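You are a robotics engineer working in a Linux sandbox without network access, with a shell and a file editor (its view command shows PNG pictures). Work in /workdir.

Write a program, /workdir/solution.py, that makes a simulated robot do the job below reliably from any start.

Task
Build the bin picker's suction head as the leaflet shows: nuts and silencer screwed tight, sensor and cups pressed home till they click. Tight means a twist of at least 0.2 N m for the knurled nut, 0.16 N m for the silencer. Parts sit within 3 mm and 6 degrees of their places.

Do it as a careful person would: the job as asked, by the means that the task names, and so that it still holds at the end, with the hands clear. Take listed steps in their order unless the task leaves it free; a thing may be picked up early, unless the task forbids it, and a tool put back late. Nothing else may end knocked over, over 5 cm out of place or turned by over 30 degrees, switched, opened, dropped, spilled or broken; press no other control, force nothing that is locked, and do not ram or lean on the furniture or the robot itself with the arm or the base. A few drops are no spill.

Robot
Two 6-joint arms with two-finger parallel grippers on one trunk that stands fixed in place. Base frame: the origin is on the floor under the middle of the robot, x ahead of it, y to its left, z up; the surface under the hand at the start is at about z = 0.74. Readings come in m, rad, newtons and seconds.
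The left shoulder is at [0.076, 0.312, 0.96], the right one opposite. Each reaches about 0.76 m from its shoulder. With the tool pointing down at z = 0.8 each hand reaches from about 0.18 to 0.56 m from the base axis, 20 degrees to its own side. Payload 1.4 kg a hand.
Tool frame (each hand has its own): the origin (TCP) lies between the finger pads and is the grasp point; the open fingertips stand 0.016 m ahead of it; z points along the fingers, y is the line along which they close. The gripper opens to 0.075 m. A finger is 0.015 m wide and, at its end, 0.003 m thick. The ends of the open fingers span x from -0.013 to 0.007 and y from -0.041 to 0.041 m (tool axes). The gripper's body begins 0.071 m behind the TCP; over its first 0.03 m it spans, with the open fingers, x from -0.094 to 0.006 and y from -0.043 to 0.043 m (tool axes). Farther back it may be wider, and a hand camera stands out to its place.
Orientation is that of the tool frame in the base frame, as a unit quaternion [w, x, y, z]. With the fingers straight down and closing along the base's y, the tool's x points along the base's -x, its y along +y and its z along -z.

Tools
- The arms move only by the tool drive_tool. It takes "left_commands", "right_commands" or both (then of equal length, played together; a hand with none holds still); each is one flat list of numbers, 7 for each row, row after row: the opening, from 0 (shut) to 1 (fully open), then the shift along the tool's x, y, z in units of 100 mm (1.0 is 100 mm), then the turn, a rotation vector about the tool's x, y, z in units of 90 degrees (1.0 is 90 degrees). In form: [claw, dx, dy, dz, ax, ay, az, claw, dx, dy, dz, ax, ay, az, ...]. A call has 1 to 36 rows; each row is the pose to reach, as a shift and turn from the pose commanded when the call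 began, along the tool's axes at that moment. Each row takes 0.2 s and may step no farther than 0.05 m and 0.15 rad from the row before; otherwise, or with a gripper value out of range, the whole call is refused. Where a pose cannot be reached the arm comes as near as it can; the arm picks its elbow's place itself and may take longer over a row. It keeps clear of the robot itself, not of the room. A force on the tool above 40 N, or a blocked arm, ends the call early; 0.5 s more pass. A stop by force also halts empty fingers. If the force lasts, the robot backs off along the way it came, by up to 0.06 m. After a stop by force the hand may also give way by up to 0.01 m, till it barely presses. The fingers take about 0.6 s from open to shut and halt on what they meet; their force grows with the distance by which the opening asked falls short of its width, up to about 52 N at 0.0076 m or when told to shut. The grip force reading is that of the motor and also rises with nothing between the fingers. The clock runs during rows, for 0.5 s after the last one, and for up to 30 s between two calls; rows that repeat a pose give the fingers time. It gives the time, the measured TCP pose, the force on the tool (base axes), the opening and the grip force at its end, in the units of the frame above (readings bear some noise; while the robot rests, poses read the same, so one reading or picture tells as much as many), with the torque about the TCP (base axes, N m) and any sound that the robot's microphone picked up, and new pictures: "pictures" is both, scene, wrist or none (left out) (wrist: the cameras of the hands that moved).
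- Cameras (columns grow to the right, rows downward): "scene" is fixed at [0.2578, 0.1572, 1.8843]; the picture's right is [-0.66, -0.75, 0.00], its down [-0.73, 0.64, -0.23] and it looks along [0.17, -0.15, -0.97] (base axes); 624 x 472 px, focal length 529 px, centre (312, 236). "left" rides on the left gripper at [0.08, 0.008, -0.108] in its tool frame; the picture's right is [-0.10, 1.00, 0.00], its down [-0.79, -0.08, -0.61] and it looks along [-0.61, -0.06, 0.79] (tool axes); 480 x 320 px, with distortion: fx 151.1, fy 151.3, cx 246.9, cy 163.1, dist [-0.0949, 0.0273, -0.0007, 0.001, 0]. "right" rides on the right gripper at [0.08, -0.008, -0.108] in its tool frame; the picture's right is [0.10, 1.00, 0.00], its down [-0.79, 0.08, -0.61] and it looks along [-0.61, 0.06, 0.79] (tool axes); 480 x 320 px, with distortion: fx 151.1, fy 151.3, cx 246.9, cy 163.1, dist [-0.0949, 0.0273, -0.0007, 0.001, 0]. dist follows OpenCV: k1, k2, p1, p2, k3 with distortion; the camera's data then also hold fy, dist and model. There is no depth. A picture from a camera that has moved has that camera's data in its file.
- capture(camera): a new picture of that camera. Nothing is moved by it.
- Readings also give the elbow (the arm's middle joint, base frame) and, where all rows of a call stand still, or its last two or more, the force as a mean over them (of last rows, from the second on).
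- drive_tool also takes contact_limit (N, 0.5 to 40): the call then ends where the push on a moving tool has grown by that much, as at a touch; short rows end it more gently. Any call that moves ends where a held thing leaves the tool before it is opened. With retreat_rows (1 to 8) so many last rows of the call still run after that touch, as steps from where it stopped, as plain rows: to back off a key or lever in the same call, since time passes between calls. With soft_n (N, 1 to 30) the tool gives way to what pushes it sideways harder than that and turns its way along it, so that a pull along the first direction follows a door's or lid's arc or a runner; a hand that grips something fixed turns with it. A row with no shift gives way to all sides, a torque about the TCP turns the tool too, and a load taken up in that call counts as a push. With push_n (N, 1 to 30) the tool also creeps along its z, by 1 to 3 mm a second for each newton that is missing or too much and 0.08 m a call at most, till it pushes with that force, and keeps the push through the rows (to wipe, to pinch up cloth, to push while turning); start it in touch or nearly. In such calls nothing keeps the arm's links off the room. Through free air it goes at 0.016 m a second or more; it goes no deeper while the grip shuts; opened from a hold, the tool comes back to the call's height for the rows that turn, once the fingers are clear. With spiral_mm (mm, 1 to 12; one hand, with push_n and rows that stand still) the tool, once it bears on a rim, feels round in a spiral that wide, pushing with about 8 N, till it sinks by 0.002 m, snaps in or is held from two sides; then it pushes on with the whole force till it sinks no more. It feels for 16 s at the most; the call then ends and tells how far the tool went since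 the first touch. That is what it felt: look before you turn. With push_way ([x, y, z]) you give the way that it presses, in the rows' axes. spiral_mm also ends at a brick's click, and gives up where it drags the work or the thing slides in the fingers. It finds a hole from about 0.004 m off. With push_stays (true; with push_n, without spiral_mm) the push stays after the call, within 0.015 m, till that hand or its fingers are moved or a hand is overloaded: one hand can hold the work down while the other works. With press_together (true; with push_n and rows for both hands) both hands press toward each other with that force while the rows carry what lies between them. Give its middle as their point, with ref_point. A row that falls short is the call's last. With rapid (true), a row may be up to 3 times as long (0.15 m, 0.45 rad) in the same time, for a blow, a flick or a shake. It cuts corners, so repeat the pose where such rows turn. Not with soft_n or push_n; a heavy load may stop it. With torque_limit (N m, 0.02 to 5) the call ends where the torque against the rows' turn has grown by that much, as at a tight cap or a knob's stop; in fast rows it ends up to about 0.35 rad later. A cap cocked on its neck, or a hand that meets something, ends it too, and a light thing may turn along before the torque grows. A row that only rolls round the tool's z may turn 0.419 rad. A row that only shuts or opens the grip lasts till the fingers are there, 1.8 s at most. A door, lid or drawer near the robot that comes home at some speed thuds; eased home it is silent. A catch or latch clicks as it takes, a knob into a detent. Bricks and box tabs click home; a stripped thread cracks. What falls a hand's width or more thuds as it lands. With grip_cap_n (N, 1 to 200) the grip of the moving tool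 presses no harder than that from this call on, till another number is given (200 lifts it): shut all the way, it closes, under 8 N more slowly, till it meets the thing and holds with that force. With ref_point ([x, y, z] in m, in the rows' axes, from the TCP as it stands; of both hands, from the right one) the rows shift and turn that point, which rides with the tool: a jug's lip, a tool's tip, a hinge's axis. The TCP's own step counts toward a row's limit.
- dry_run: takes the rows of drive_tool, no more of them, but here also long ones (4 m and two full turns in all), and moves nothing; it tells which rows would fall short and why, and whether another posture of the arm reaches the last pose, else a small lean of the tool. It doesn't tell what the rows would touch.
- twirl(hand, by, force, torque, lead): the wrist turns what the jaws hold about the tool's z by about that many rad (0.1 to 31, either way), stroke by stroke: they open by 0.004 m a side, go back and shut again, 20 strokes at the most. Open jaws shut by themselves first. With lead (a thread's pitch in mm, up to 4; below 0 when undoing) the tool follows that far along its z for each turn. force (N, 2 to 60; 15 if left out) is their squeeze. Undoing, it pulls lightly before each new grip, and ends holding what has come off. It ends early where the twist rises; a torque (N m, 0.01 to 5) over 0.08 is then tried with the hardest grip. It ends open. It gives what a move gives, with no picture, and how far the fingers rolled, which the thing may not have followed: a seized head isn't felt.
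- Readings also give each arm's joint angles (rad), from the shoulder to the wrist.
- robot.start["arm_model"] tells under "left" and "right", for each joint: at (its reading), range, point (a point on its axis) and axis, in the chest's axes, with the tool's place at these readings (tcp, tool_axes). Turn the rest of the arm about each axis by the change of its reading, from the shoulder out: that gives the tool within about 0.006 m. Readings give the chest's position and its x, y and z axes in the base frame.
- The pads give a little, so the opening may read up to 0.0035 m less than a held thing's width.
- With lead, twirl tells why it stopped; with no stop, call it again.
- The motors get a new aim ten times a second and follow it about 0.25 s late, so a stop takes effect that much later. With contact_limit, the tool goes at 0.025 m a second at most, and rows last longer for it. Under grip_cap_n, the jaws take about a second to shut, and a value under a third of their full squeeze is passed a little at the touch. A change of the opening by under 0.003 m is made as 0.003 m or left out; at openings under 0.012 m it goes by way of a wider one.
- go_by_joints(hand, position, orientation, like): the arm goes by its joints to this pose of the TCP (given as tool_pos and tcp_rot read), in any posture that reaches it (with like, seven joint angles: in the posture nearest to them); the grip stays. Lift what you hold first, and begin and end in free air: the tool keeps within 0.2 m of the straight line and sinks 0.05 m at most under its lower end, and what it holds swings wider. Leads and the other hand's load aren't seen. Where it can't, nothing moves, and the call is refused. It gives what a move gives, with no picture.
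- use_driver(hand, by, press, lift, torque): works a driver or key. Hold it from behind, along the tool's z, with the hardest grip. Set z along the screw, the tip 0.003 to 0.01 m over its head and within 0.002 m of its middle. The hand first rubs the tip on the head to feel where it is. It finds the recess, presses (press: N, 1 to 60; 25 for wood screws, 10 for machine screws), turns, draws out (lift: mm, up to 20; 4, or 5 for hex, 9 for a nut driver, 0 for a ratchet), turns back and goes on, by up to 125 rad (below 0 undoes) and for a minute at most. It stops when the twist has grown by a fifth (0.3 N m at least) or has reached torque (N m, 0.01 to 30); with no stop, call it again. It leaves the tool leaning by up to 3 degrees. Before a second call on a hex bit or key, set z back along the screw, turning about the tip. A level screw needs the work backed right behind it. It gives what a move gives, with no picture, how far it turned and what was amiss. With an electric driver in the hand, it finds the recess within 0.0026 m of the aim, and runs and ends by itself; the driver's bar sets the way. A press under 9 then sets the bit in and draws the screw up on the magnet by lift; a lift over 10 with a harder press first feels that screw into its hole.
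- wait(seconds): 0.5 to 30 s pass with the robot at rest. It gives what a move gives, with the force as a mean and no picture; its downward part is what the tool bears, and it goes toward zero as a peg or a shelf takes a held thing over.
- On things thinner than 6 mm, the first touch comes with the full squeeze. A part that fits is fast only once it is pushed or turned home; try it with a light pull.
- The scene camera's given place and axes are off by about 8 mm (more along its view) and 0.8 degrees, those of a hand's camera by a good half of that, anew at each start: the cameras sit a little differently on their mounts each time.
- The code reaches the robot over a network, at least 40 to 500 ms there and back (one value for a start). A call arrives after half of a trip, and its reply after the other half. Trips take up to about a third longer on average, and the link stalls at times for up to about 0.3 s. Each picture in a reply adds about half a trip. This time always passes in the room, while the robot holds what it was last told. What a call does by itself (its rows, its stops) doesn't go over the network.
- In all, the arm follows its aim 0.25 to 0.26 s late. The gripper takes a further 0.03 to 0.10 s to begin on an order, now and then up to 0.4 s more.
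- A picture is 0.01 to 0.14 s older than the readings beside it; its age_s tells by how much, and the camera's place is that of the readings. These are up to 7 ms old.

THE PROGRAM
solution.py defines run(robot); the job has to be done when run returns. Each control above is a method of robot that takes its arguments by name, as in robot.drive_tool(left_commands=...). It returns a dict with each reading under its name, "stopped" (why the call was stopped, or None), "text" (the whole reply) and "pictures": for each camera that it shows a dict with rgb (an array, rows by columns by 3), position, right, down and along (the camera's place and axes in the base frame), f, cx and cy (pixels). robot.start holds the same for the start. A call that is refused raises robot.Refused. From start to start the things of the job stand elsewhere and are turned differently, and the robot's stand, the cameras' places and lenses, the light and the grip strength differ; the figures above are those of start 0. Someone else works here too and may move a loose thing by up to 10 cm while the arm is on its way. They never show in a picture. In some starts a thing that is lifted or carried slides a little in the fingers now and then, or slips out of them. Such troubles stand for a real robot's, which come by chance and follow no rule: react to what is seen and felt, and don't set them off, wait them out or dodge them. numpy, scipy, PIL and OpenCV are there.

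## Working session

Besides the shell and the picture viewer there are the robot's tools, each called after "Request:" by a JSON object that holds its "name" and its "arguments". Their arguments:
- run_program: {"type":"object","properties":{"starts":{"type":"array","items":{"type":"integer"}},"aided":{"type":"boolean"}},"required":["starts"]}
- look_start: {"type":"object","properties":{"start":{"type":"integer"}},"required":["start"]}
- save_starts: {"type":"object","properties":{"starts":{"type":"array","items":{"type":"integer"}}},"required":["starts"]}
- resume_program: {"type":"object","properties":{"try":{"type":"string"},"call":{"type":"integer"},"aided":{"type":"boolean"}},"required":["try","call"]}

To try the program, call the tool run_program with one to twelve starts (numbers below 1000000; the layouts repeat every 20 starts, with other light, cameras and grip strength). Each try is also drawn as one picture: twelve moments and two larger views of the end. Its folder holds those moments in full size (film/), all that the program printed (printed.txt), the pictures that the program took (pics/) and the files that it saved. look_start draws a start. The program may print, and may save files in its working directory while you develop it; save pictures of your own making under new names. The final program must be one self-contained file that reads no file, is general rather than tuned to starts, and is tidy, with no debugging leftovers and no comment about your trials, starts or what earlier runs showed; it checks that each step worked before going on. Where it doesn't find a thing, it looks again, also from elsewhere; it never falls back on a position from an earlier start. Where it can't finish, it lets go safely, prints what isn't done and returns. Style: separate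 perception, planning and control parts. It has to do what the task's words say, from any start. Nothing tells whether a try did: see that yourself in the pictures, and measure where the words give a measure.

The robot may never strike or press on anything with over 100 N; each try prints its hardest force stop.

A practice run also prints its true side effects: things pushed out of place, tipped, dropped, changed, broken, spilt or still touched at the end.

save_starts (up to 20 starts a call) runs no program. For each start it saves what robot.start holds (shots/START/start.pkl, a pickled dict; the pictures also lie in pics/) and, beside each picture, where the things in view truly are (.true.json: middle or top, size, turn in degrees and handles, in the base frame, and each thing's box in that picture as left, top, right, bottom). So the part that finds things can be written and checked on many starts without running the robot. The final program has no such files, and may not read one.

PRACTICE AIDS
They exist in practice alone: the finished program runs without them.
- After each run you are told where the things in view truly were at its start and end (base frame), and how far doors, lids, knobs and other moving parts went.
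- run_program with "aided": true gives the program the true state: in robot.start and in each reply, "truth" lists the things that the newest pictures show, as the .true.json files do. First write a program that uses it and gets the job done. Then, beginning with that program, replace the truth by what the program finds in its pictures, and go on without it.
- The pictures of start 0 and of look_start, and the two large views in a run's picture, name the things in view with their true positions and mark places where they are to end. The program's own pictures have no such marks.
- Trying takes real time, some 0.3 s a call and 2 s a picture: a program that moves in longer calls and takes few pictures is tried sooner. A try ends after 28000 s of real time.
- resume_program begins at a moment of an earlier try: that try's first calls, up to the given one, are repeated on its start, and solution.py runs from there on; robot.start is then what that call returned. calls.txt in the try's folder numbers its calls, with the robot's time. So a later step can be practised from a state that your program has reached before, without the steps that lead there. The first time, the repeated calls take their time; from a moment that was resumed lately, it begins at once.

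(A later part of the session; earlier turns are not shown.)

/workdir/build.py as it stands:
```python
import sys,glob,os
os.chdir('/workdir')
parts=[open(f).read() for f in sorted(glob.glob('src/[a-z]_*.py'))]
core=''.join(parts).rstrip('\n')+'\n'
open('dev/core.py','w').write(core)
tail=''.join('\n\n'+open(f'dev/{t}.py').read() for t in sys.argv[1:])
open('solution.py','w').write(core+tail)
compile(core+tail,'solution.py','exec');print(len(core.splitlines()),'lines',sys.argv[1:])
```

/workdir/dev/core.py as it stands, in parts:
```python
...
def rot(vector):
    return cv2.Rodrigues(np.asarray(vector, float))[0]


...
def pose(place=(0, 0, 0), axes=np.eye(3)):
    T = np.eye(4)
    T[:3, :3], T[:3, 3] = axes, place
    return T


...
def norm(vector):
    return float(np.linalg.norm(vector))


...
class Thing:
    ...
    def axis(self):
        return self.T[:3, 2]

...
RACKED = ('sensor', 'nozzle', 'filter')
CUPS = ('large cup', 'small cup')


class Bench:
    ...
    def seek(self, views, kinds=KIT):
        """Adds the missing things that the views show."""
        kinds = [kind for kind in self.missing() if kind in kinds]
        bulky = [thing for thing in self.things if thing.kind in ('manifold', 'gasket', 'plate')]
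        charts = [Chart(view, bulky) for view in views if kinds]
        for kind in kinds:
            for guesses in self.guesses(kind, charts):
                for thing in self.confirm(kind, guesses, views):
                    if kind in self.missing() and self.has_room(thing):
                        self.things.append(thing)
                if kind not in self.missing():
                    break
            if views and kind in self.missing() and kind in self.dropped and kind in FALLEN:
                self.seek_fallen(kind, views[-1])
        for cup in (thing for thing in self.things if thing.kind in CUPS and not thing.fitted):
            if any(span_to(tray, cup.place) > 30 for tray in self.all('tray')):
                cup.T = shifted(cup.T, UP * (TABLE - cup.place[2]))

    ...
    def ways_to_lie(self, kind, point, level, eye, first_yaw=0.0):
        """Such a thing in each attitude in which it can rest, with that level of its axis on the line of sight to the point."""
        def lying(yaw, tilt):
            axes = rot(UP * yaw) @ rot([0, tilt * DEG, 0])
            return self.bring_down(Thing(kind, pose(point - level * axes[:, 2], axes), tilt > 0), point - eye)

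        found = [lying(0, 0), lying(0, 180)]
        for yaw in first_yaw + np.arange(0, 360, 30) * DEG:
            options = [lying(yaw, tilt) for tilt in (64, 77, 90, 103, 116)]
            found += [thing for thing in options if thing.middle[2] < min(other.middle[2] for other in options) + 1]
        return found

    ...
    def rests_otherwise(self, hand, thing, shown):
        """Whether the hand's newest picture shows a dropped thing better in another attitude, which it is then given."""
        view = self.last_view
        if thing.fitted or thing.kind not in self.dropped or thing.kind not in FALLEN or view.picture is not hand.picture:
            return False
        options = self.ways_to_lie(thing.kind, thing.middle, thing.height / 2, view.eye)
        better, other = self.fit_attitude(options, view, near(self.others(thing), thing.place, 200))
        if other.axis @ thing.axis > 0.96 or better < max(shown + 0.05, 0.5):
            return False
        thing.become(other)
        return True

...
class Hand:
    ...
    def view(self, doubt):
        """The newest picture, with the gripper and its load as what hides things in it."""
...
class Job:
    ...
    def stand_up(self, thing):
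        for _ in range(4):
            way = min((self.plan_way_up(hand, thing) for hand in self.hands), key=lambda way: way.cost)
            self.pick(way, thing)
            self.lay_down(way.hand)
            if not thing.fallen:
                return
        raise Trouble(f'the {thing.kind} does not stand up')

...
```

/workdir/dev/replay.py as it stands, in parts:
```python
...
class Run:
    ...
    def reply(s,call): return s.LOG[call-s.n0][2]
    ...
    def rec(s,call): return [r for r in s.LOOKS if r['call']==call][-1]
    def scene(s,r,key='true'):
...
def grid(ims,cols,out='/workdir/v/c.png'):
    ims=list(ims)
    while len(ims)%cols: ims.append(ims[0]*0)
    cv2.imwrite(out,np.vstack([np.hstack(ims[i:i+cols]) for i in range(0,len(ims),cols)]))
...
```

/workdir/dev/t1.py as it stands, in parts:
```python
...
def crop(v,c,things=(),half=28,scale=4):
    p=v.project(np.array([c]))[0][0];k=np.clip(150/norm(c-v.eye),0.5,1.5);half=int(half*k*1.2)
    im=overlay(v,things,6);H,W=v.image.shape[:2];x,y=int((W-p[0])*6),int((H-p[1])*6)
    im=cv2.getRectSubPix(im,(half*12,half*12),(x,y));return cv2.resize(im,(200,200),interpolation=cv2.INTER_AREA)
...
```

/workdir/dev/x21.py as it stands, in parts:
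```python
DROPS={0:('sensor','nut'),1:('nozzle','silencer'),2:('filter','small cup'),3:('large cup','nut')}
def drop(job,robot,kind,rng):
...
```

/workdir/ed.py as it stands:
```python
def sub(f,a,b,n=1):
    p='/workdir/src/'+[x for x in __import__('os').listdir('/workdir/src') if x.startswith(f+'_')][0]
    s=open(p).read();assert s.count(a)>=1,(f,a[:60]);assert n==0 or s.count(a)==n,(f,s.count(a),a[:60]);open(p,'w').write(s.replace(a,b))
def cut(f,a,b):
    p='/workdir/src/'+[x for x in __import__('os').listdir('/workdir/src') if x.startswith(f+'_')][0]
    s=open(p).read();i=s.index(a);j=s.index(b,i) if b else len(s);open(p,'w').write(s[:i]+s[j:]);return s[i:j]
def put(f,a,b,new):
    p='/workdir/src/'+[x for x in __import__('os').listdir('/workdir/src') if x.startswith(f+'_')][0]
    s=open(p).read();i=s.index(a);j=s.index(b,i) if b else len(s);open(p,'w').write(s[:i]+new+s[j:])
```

```bash
cd /workdir/dev && export OMP_NUM_THREADS=1 OPENBLAS_NUM_THREADS=1 && cat > u2.py <<'EOF'
from t1 import *
R=Run('044_start122');ims=[]
for n in (14,21,33,34,41,42,51,52,53,61,62,72,73,74,80,81):
    try: r=R.rec(n)
    except IndexError: continue
    b,h,l=R.scene(r);v=h.view((0,)*6);t=next(iter(l),None)
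    if t is None: continue
    tr=min([x for x in R.reply(n)['truth'] if 'filter' in x['name']],key=lambda x:norm(np.array(x['centre'])*1e3-t.middle))
    im=cv2.resize(crop(v,t.middle,[],half=16),(300,300),interpolation=cv2.INTER_CUBIC);cv2.putText(im,f"{n} {tr['tilt']} {tr['yaw']:.0f}",(2,14),0,0.5,(0,255,255),1);ims.append(im)
grid(ims,5)
EOF
python3 u2.py
```

```text
(no output)
```

View /workdir/v/c.png

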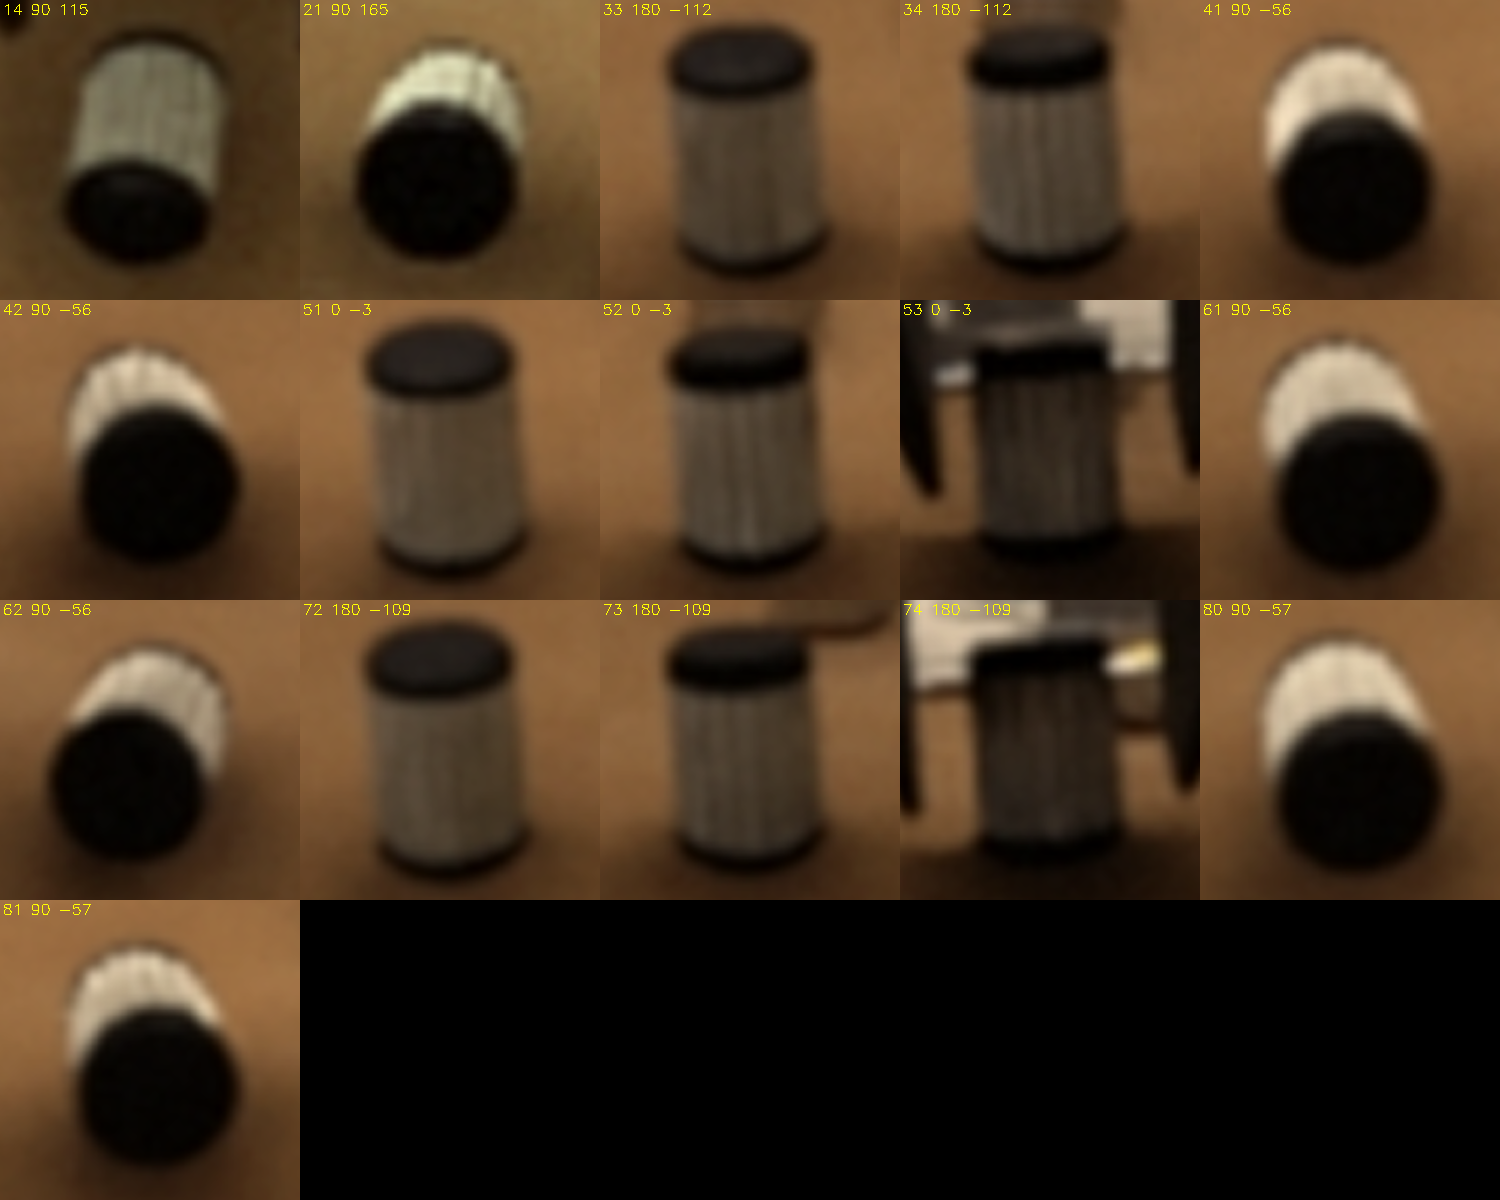

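```bash
cd /workdir && cat > /tmp/e6.py <<'EOF'
import sys; sys.path.insert(0,'/workdir')
from ed import *
sub('d',"if thing.kind in CUPS and not thing.fitted):","if thing.kind in CUPS and not (thing.fitted or thing.fallen)):")
sub('d',"found = [lying(0, 0), lying(0, 180)]","found = [lying(0, 0)] + [lying(0, 180)] * (kind not in REVERSIBLE)")
sub('d',"""        if other.axis @ thing.axis > 0.96 or better < max(shown + 0.05, 0.5):
""","""        agree = abs(other.axis @ thing.axis) if thing.kind in REVERSIBLE else other.axis @ thing.axis
        if agree > 0.96 or better < max(shown + 0.05, 0.5):
""")
sub('d',"CUPS = ('large cup', 'small cup')\n","CUPS = ('large cup', 'small cup')\nREVERSIBLE = ('filter',)    # the kinds whose ends are alike\n")
sub('g',"""        for _ in range(4):
            way = min(""","""        for _ in range(4):
            if thing.kind in REVERSIBLE and thing.axis[0] > 0:
                thing.T = thing.T @ pose((0, 0, thing.height), rot([np.pi, 0, 0]))
            way = min(""")
s=open('dev/x21.py').read()
s=s.replace("DROPS={0:('sensor','nut'),1:('nozzle','silencer'),2:('filter','small cup'),3:('large cup','nut')}","DROPS={0:('nut','silencer'),1:('sensor','silencer'),2:('filter','small cup'),3:('sensor','small cup')}")
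open('dev/x21.py','w').write(s)
EOF
python3 /tmp/e6.py && python3 build.py devlib x21; grep -E "^----|^####|attitude|!!!!|lay_down" runs/044_start120/dev.txt | sed -n '/nut lies/,$p' | cut -c1-210
```

```text
1889 lines ['devlib', 'x21']
!!!! [62] nut lies [([474.0, 149.0, 748.0], 0), ([535.0, 240.0, 754.0], 90)]
!!!! [62] found nut mid=[540.2 239.9 753.8] tilt=91 yaw=-50
######## stand up nut mid=[540.2 239.9 753.8] tilt=91 yaw=-50 call 62 t=268 cpu=97 real=420
---- pick nut [535.2 245.8 753.9] l c=15.8 ln=48 h=-35>
      attitude 0.40 nut mid=[541.7 238.1 753.7] tilt=90 yaw=-158
---- lay down axis=[-6.6 -0.1 7.5] lean=48
[68] l lay_down w=27.9 F=[0.2 0.5 0.5] Mz=0.00 off=[0.7 0.5 -0.7] [0.1 -0.1 0.2]
[69] l lay_down w=27.9 F=[-2.1 0.5 2.2] Mz=0.02 off=[0.1 -0.1 -0.3] [0.1 0.2 -0.1]
[71] l lay_down q=0.90 sur=[0.0 1.2 0.4] nut:0.89 w=42.0 F=[-0.1 -0.2 -0.8] Mz=-0.01 off=[2.2 0.5 1.8] [-0.1 -0.4 0.2] TRUE=[406  76 753] 90/-168 e-t=[-1.8 0.2 0.9]
      attitude 0.89 nut mid=[407.0 76.8 753.7] tilt=90 yaw=-75
---- pick nut [404.8 84.5 753.7] r c=2.6 ln=48 h=105>
      attitude 0.67 nut mid=[409.4 74.4 753.8] tilt=89 yaw=-75
---- lay down axis=[6.6 -0.0 -7.5] lean=-36
[77] r lay_down w=25.6 F=[-0.8 0.1 0.4] Mz=0.04 off=[2.2 0.5 -1.5] [-0.1 -0.2 -0.0]
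[78] r lay_down w=25.6 F=[1.0 -0.1 2.2] Mz=0.03 off=[1.1 -0.4 0.8] [-0.0 -0.5 -0.0]
[80] r lay_down q=0.93 sur=[0.1 0.5 -0.1] nut:0.83 w=40.5 F=[-1.0 -1.8 0.9] Mz=-0.01 off=[0.7 1.0 0.9] [0.1 -0.1 0.3] TRUE=[349 -77 748] 0/10 e-t=[-2.3 1.2 -0.6]
      attitude 0.83 nut mid=[347.3 -73.9 747.6] tilt=0 yaw=0
      attitude 0.02 nut mid=[344.9 -69.9 753.7] tilt=90 yaw=-0
!!!! [82] again the nut is not where it was
######## recover (array([347.9, -74.3, 740.0]),) call 82 t=347 cpu=106 real=512
!!!! [84] found nut mid=[341.0 -162.0 747.6] tilt=0 yaw=0
      attitude 0.89 nut mid=[340.5 -161.7 747.6] tilt=0 yaw=0
!!!! [87] nut UP [([474.0, 149.0, 748.0], 0), ([341.0, -163.0, 748.0], 0)]
######## end call 88 t=368 cpu=109 real=532
```

Request:
{"name": "run_program", "arguments": {"starts": [122,128,129,131,108,109], "aided": true}}

```text
start 122: the program ran to its end; ended at 200 s after 54 calls; force stops 0; side effects: none; picture: runs/045_start122/film.png
truly, at the start (base frame, m): filter cartridge middle [0.476, -0.18, 0.757], turned -90.0 degrees; filter cartridge middle [0.476, -0.264, 0.757], turned -90.0 degrees; filter cartridge middle [0.476, -0.306, 0.757], turned -90.0 degrees; filter cartridge middle [0.476, -0.39, 0.757], turned -90.0 degrees; ejector nozzle middle [0.476, -0.222, 0.764], turned -90.0 degrees; gasket middle [0.581, -0.305, 0.756], turned -90.0 degrees; cup plate middle [0.581, 0.405, 0.769], turned -90.0 degrees; knurled nut middle [0.438, 0.041, 0.748], turned -125.0 degrees; knurled nut middle [0.501, 0.127, 0.748], turned -125.0 degrees; silencer middle [0.492, -0.056, 0.758], turned -105.0 degrees; proximity sensor middle [0.476, -0.348, 0.766], turned -90.0 degrees; large suction cup middle [0.476, 0.478, 0.763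], turned -90.0 degrees; small suction cup middle [0.476, 0.416, 0.763], turned -90.0 degrees; small suction cup middle [0.476, 0.292, 0.763], turned -90.0 degrees; large suction cup middle [0.476, 0.354, 0.763], turned -90.0 degrees
truly, at the end (base frame, m): filter cartridge middle [0.476, -0.18, 0.757], turned -90.0 degrees; filter cartridge middle [0.476, -0.264, 0.757], turned -90.0 degrees; filter cartridge middle [0.35, -0.199, 0.753], turned 34.0 degrees; filter cartridge middle [0.476, -0.39, 0.757], turned -90.0 degrees; ejector nozzle middle [0.476, -0.222, 0.764], turned -90.0 degrees; gasket middle [0.581, -0.305, 0.756], turned -90.0 degrees; cup plate middle [0.581, 0.405, 0.769], turned -90.0 degrees; knurled nut middle [0.438, 0.041, 0.748], turned -125.0 degrees; knurled nut middle [0.501, 0.127, 0.748], turned -125.0 degrees; silencer middle [0.492, -0.056, 0.758], turned -105.0 degrees; proximity sensor middle [0.476, -0.348, 0.766], turned -90.0 degrees; large suction cup middle [0.476, 0.478, 0.763], turned -90.0 degrees; small suction cup middle [0.351, 0.204, 0.757], turned -16.0 degrees; small suction cup middle [0.476, 0.292, 0.763], turned -90.0 degrees; large suction cup middle [0.476, 0.353, 0.763], turned -92.0 degrees
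[14] filter lies [([382.0, -357.0, 749.0], 90)]
[14] found filter mid=[385.0 -360.6 749.2] tilt=92 yaw=-176
[26] filter UP [([350.0, -199.0, 753.0], 180)]
[33] small cup lies [([534.0, 404.0, 753.0], 88), ([476.0, 292.0, 763.0], 0)]
[33] found small cup mid=[534.4 403.3 753.8] tilt=91 yaw=120
[34] again the small cup rests otherwise than it seemed
[34] found small cup mid=[529.9 402.4 753.7] tilt=90 yaw=-80
[53] small cup UP [([351.0, 204.0, 757.0], 0), ([476.0, 292.0, 763.0], 0)]

start 128: the program ran to its end; ended at 151 s after 42 calls; force stops 0; side effects: none; picture: runs/045_start128/film.png
truly, at the start (base frame, m): filter cartridge middle [0.476, -0.18, 0.757], turned -90.0 degrees; filter cartridge middle [0.476, -0.264, 0.757], turned -90.0 degrees; filter cartridge middle [0.476, -0.306, 0.757], turned -90.0 degrees; filter cartridge middle [0.476, -0.39, 0.757], turned -90.0 degrees; ejector nozzle middle [0.476, -0.222, 0.764], turned -90.0 degrees; gasket middle [0.585, -0.306, 0.756], turned -90.0 degrees; cup plate middle [0.581, 0.405, 0.769], turned -90.0 degrees; knurled nut middle [0.395, 0.089, 0.748], turned -62.0 degrees; knurled nut middle [0.477, 0.095, 0.748], turned -121.0 degrees; silencer middle [0.419, -0.017, 0.758], turned -109.0 degrees; proximity sensor middle [0.476, -0.348, 0.766], turned -90.0 degrees; large suction cup middle [0.476, 0.478, 0.763], turned -90.0 degrees; small suction cup middle [0.476, 0.416, 0.763], turned -90.0 degrees; small suction cup middle [0.476, 0.292, 0.763], turned -90.0 degrees; large suction cup middle [0.476, 0.354, 0.763], turned -90.0 degrees
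truly, at the end (base frame, m): filter cartridge middle [0.476, -0.18, 0.757], turned -90.0 degrees; filter cartridge middle [0.476, -0.264, 0.757], turned -90.0 degrees; filter cartridge middle [0.476, -0.306, 0.757], turned -90.0 degrees; filter cartridge middle [0.476, -0.39, 0.757], turned -90.0 degrees; ejector nozzle middle [0.476, -0.222, 0.764], turned -90.0 degrees; gasket middle [0.585, -0.306, 0.756], turned -90.0 degrees; cup plate middle [0.581, 0.405, 0.769], turned -90.0 degrees; knurled nut middle [0.393, 0.085, 0.748], turned -74.0 degrees; knurled nut middle [0.477, 0.095, 0.748], turned -121.0 degrees; silencer middle [0.351, 0.026, 0.758], turned 47.0 degrees; proximity sensor middle [0.476, -0.348, 0.766], turned -90.0 degrees; small suction cup middle [0.476, 0.292, 0.763], turned -90.0 degrees; large suction cup middle [0.476, 0.354, 0.763], turned -90.0 degrees
[14] nut lies [([393.0, 85.0, 748.0], 0), ([477.0, 95.0, 748.0], 0)]
[14] found nut mid=[394.6 83.5 747.6] tilt=0 yaw=0
[17] nut UP [([393.0, 85.0, 748.0], 0), ([477.0, 95.0, 748.0], 0)]
[26] silencer lies [([443.0, -2.0, 756.0], 90)]
[26] found silencer mid=[444.7 -3.7 756.2] tilt=92 yaw=101
[41] silencer UP [([351.0, 26.0, 758.0], 0)]

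start 129: the program ran to its end; ended at 175 s after 49 calls; force stops 0; side effects: none; picture: runs/045_start129/film.png
truly, at the start (base frame, m): filter cartridge middle [0.476, -0.18, 0.757], turned -90.0 degrees; filter cartridge middle [0.476, -0.264, 0.757], turned -90.0 degrees; filter cartridge middle [0.476, -0.306, 0.757], turned -90.0 degrees; filter cartridge middle [0.476, -0.39, 0.757], turned -90.0 degrees; ejector nozzle middle [0.476, -0.222, 0.764], turned -90.0 degrees; gasket middle [0.581, -0.305, 0.756], turned -90.0 degrees; cup plate middle [0.581, 0.405, 0.769], turned -90.0 degrees; knurled nut middle [0.493, 0.021, 0.748], turned -53.0 degrees; knurled nut middle [0.51, 0.213, 0.748], turned -99.0 degrees; silencer middle [0.383, -0.015, 0.758], turned -112.0 degrees; proximity sensor middle [0.476, -0.348, 0.766], turned -90.0 degrees; large suction cup middle [0.476, 0.478, 0.763], turned -90.0 degrees; small suction cup middle [0.476, 0.416, 0.763], turned -90.0 degrees; small suction cup middle [0.476, 0.292, 0.763], turned -90.0 degrees; large suction cup middle [0.476, 0.354, 0.763], turned -90.0 degrees
truly, at the end (base frame, m): filter cartridge middle [0.476, -0.18, 0.757], turned -90.0 degrees; filter cartridge middle [0.476, -0.264, 0.757], turned -90.0 degrees; filter cartridge middle [0.476, -0.306, 0.757], turned -90.0 degrees; filter cartridge middle [0.476, -0.39, 0.757], turned -90.0 degrees; ejector nozzle middle [0.476, -0.222, 0.764], turned -90.0 degrees; gasket middle [0.581, -0.305, 0.756], turned -90.0 degrees; cup plate middle [0.581, 0.405, 0.769], turned -90.0 degrees; knurled nut middle [0.493, 0.021, 0.748], turned -53.0 degrees; knurled nut middle [0.51, 0.213, 0.748], turned -99.0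 degrees; silencer middle [0.415, -0.03, 0.758], turned -98.0 degrees; proximity sensor middle [0.351, 0.078, 0.762], turned 111.0 degrees; small suction cup middle [0.476, 0.416, 0.763], turned -90.0 degrees; small suction cup middle [0.476, 0.292, 0.763], turned -90.0 degrees; large suction cup middle [0.476, 0.354, 0.763], turned -90.0 degrees
[14] sensor lies [([489.0, -344.0, 761.0], 90)]
[14] found sensor mid=[501.3 -343.1 757.5] tilt=106 yaw=-2
[37] sensor UP [([351.0, 78.0, 762.0], 0)]
[44] silencer lies [([415.0, -30.0, 758.0], 0)]
[44] found silencer mid=[415.9 -29.9 757.8] tilt=0 yaw=0
[48] silencer UP [([415.0, -30.0, 758.0], 0)]

start 131: the program ran to its end; ended at 228 s after 63 calls; force stops 0; side effects: none; picture: runs/045_start131/film.png
truly, at the start (base frame, m): filter cartridge middle [0.476, -0.18, 0.757], turned -90.0 degrees; filter cartridge middle [0.476, -0.264, 0.757], turned -90.0 degrees; filter cartridge middle [0.476, -0.306, 0.757], turned -90.0 degrees; filter cartridge middle [0.476, -0.39, 0.757], turned -90.0 degrees; ejector nozzle middle [0.476, -0.222, 0.764], turned -90.0 degrees; gasket middle [0.581, -0.305, 0.756], turned -90.0 degrees; cup plate middle [0.581, 0.405, 0.769], turned -90.0 degrees; knurled nut middle [0.444, 0.072, 0.748], turned -70.0 degrees; knurled nut middle [0.383, 0.099, 0.748], turned -64.0 degrees; silencer middle [0.428, -0.005, 0.758], turned -125.0 degrees; proximity sensor middle [0.476, -0.348, 0.766], turned -90.0 degrees; large suction cup middle [0.476, 0.478, 0.763], turned -90.0 degrees; small suction cup middle [0.476, 0.416, 0.763], turned -90.0 degrees; small suction cup middle [0.476, 0.292, 0.763], turned -90.0 degrees; large suction cup middle [0.476,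 0.354, 0.763], turned -90.0 degrees
truly, at the end (base frame, m): filter cartridge middle [0.476, -0.18, 0.757], turned -90.0 degrees; filter cartridge middle [0.476, -0.264, 0.757], turned -90.0 degrees; filter cartridge middle [0.476, -0.306, 0.757], turned -111.0 degrees; filter cartridge middle [0.476, -0.39, 0.757], turned -90.0 degrees; ejector nozzle middle [0.476, -0.222, 0.764], turned -90.0 degrees; gasket middle [0.581, -0.305, 0.756], turned -90.0 degrees; cup plate middle [0.581, 0.405, 0.769], turned -90.0 degrees; knurled nut middle [0.444, 0.072, 0.748], turned -70.0 degrees; knurled nut middle [0.383, 0.099, 0.748], turned -64.0 degrees; silencer middle [0.428, -0.005, 0.758], turned -125.0 degrees; proximity sensor middle [0.346, -0.122, 0.762], turned -123.0 degrees; large suction cup middle [0.476, 0.478, 0.763], turned -90.0 degrees; small suction cup middle [0.476, 0.416, 0.763], turned -90.0 degrees; small suction cup middle [0.35, 0.177, 0.757], turned -127.0 degrees; large suction cup middle [0.476, 0.354, 0.763], turned -90.0 degrees
[16] sensor lies [([378.0, -231.0, 749.0], 90)]
[16] found sensor mid=[379.6 -234.2 749.8] tilt=88 yaw=-137
[31] sensor UP [([346.0, -122.0, 762.0], 0)]
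[38] small cup lies [([476.0, 416.0, 763.0], 0), ([530.0, 331.0, 757.0], 180)]
[38] found small cup mid=[518.1 330.2 757.0] tilt=0 yaw=0
[39] again the small cup rests otherwise than it seemed
[39] found small cup mid=[527.9 331.6 757.5] tilt=178 yaw=-14
[62] small cup UP [([476.0, 416.0, 763.0], 0), ([350.0, 177.0, 757.0], 0)]

start 108: the program ran to its end; ended at 179 s after 46 calls; force stops 1, the hardest at 40 N; side effects: none; picture: runs/045_start108/film.png
truly, at the start (base frame, m): filter cartridge middle [0.476, -0.18, 0.757], turned -90.0 degrees; filter cartridge middle [0.476, -0.264, 0.757], turned -90.0 degrees; filter cartridge middle [0.476, -0.306, 0.757], turned -90.0 degrees; filter cartridge middle [0.476, -0.39, 0.757], turned -90.0 degrees; ejector nozzle middle [0.476, -0.222, 0.764], turned -90.0 degrees; gasket middle [0.585, -0.306, 0.756], turned -90.0 degrees; cup plate middle [0.581, 0.405, 0.769], turned -90.0 degrees; knurled nut middle [0.395, 0.089, 0.748], turned -62.0 degrees; knurled nut middle [0.477, 0.095, 0.748], turned -121.0 degrees; silencer middle [0.419, -0.017, 0.758], turned -109.0 degrees; proximity sensor middle [0.476, -0.348, 0.766], turned -90.0 degrees; large suction cup middle [0.476, 0.478, 0.763], turned -90.0 degrees; small suction cup middle [0.476, 0.416, 0.763], turned -90.0 degrees; small suction cup middle [0.476, 0.292, 0.763], turned -90.0 degrees; large suction cup middle [0.476, 0.354, 0.763], turned -90.0 degrees
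truly, at the end (base frame, m): filter cartridge middle [0.476, -0.18, 0.757], turned -90.0 degrees; filter cartridge middle [0.476, -0.264, 0.757], turned -90.0 degrees; filter cartridge middle [0.476, -0.306, 0.757], turned -90.0 degrees; filter cartridge middle [0.476, -0.39, 0.757], turned -90.0 degrees; ejector nozzle middle [0.476, -0.222, 0.764], turned -90.0 degrees; gasket middle [0.585, -0.306, 0.756], turned -90.0 degrees; cup plate middle [0.581, 0.405, 0.769], turned -90.0 degrees; knurled nut middle [0.308, 0.002, 0.748], turned -66.0 degrees; knurled nut middle [0.477, 0.095, 0.748], turned -121.0 degrees; silencer middle [0.346, -0.076, 0.758], turned 91.0 degrees; proximity sensor middle [0.476, -0.348, 0.766], turned -90.0 degrees; large suction cup middle [0.476, 0.478, 0.763], turned -90.0 degrees; small suction cup middle [0.476, 0.416, 0.763], turned -90.0 degrees; small suction cup middle [0.476, 0.292, 0.763], turned -90.0 degrees; large suction cup middle [0.476, 0.354, 0.763], turned -90.0 degrees
[13] drop failed the left arm was stopped: stopped in row 13 (left hand): the force on the tool passed its limit at 40 N (the readings are from after the stop); the commanded pose is now the measured one
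[24] silencer lies [([303.0, 79.0, 756.0], 90)]
[24] found silencer mid=[306.0 75.6 755.7] tilt=90 yaw=-61
[26] again the silencer rests otherwise than it seemed
[26] found silencer mid=[303.3 80.4 755.9] tilt=89 yaw=116
[28] again the silencer rests otherwise than it seemed
[28] found silencer mid=[304.5 77.5 755.7] tilt=90 yaw=-63
[45] silencer UP [([346.0, -76.0, 758.0], 0)]

start 109: the program ran to its end; ended at 1212 s after 285 calls; force stops 0; side effects: sh sensor on the floor; picture: runs/045_start109/film.png
truly, at the start (base frame, m): filter cartridge middle [0.476, -0.18, 0.757], turned -90.0 degrees; filter cartridge middle [0.476, -0.264, 0.757], turned -90.0 degrees; filter cartridge middle [0.476, -0.306, 0.757], turned -90.0 degrees; filter cartridge middle [0.476, -0.39, 0.757], turned -90.0 degrees; ejector nozzle middle [0.476, -0.222, 0.764], turned -90.0 degrees; gasket middle [0.581, -0.305, 0.756], turned -90.0 degrees; cup plate middle [0.581, 0.405, 0.769], turned -90.0 degrees; knurled nut middle [0.493, 0.021, 0.748], turned -53.0 degrees; knurled nut middle [0.51, 0.213, 0.748], turned -99.0 degrees; silencer middle [0.383, -0.015, 0.758], turned -112.0 degrees; proximity sensor middle [0.476, -0.348, 0.766], turned -90.0 degrees; large suction cup middle [0.476, 0.478, 0.763], turned -90.0 degrees; small suction cup middle [0.476, 0.416, 0.763], turned -90.0 degrees; small suction cup middle [0.476, 0.292, 0.763], turned -90.0 degrees; large suction cup middle [0.476, 0.354, 0.763], turned -90.0 degrees
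truly, at the end (base frame, m): filter cartridge middle [0.476, -0.18, 0.757], turned -90.0 degrees; filter cartridge middle [0.476, -0.264, 0.757], turned -90.0 degrees; filter cartridge middle [0.476, -0.306, 0.757], turned -90.0 degrees; filter cartridge middle [0.476, -0.39, 0.757], turned -90.0 degrees; ejector nozzle middle [0.476, -0.222, 0.764], turned -90.0 degrees; gasket middle [0.581, -0.305, 0.756], turned -90.0 degrees; cup plate middle [0.581, 0.405, 0.769], turned -90.0 degrees; knurled nut middle [0.493, 0.021, 0.748], turned -53.0 degrees; knurled nut middle [0.51, 0.213, 0.748], turned -99.0 degrees; silencer middle [0.272, 0.098, 0.756], turned -111.0 degrees; large suction cup middle [0.476, 0.478, 0.763], turned -90.0 degrees; small suction cup middle [0.476, 0.416, 0.763], turned -90.0 degrees; small suction cup middle [0.476, 0.292, 0.763], turned -90.0 degrees; large suction cup middle [0.476, 0.354, 0.763], turned -90.0 degrees
[46] again the sensor cannot be found
[93] again the sensor cannot be found
[141] again the sensor cannot be found
[188] again the sensor cannot be found
[236] again the sensor cannot be found
[284] again the sensor cannot be found
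```

```bash
cd /workdir && rm -rf src_v5 && cp -r src src_v5 && python3 build.py devlib; df -h /workdir | tail -1
```

```text
1889 lines ['devlib']
/dev/vda        252G  5.8G   76G   8% /
```

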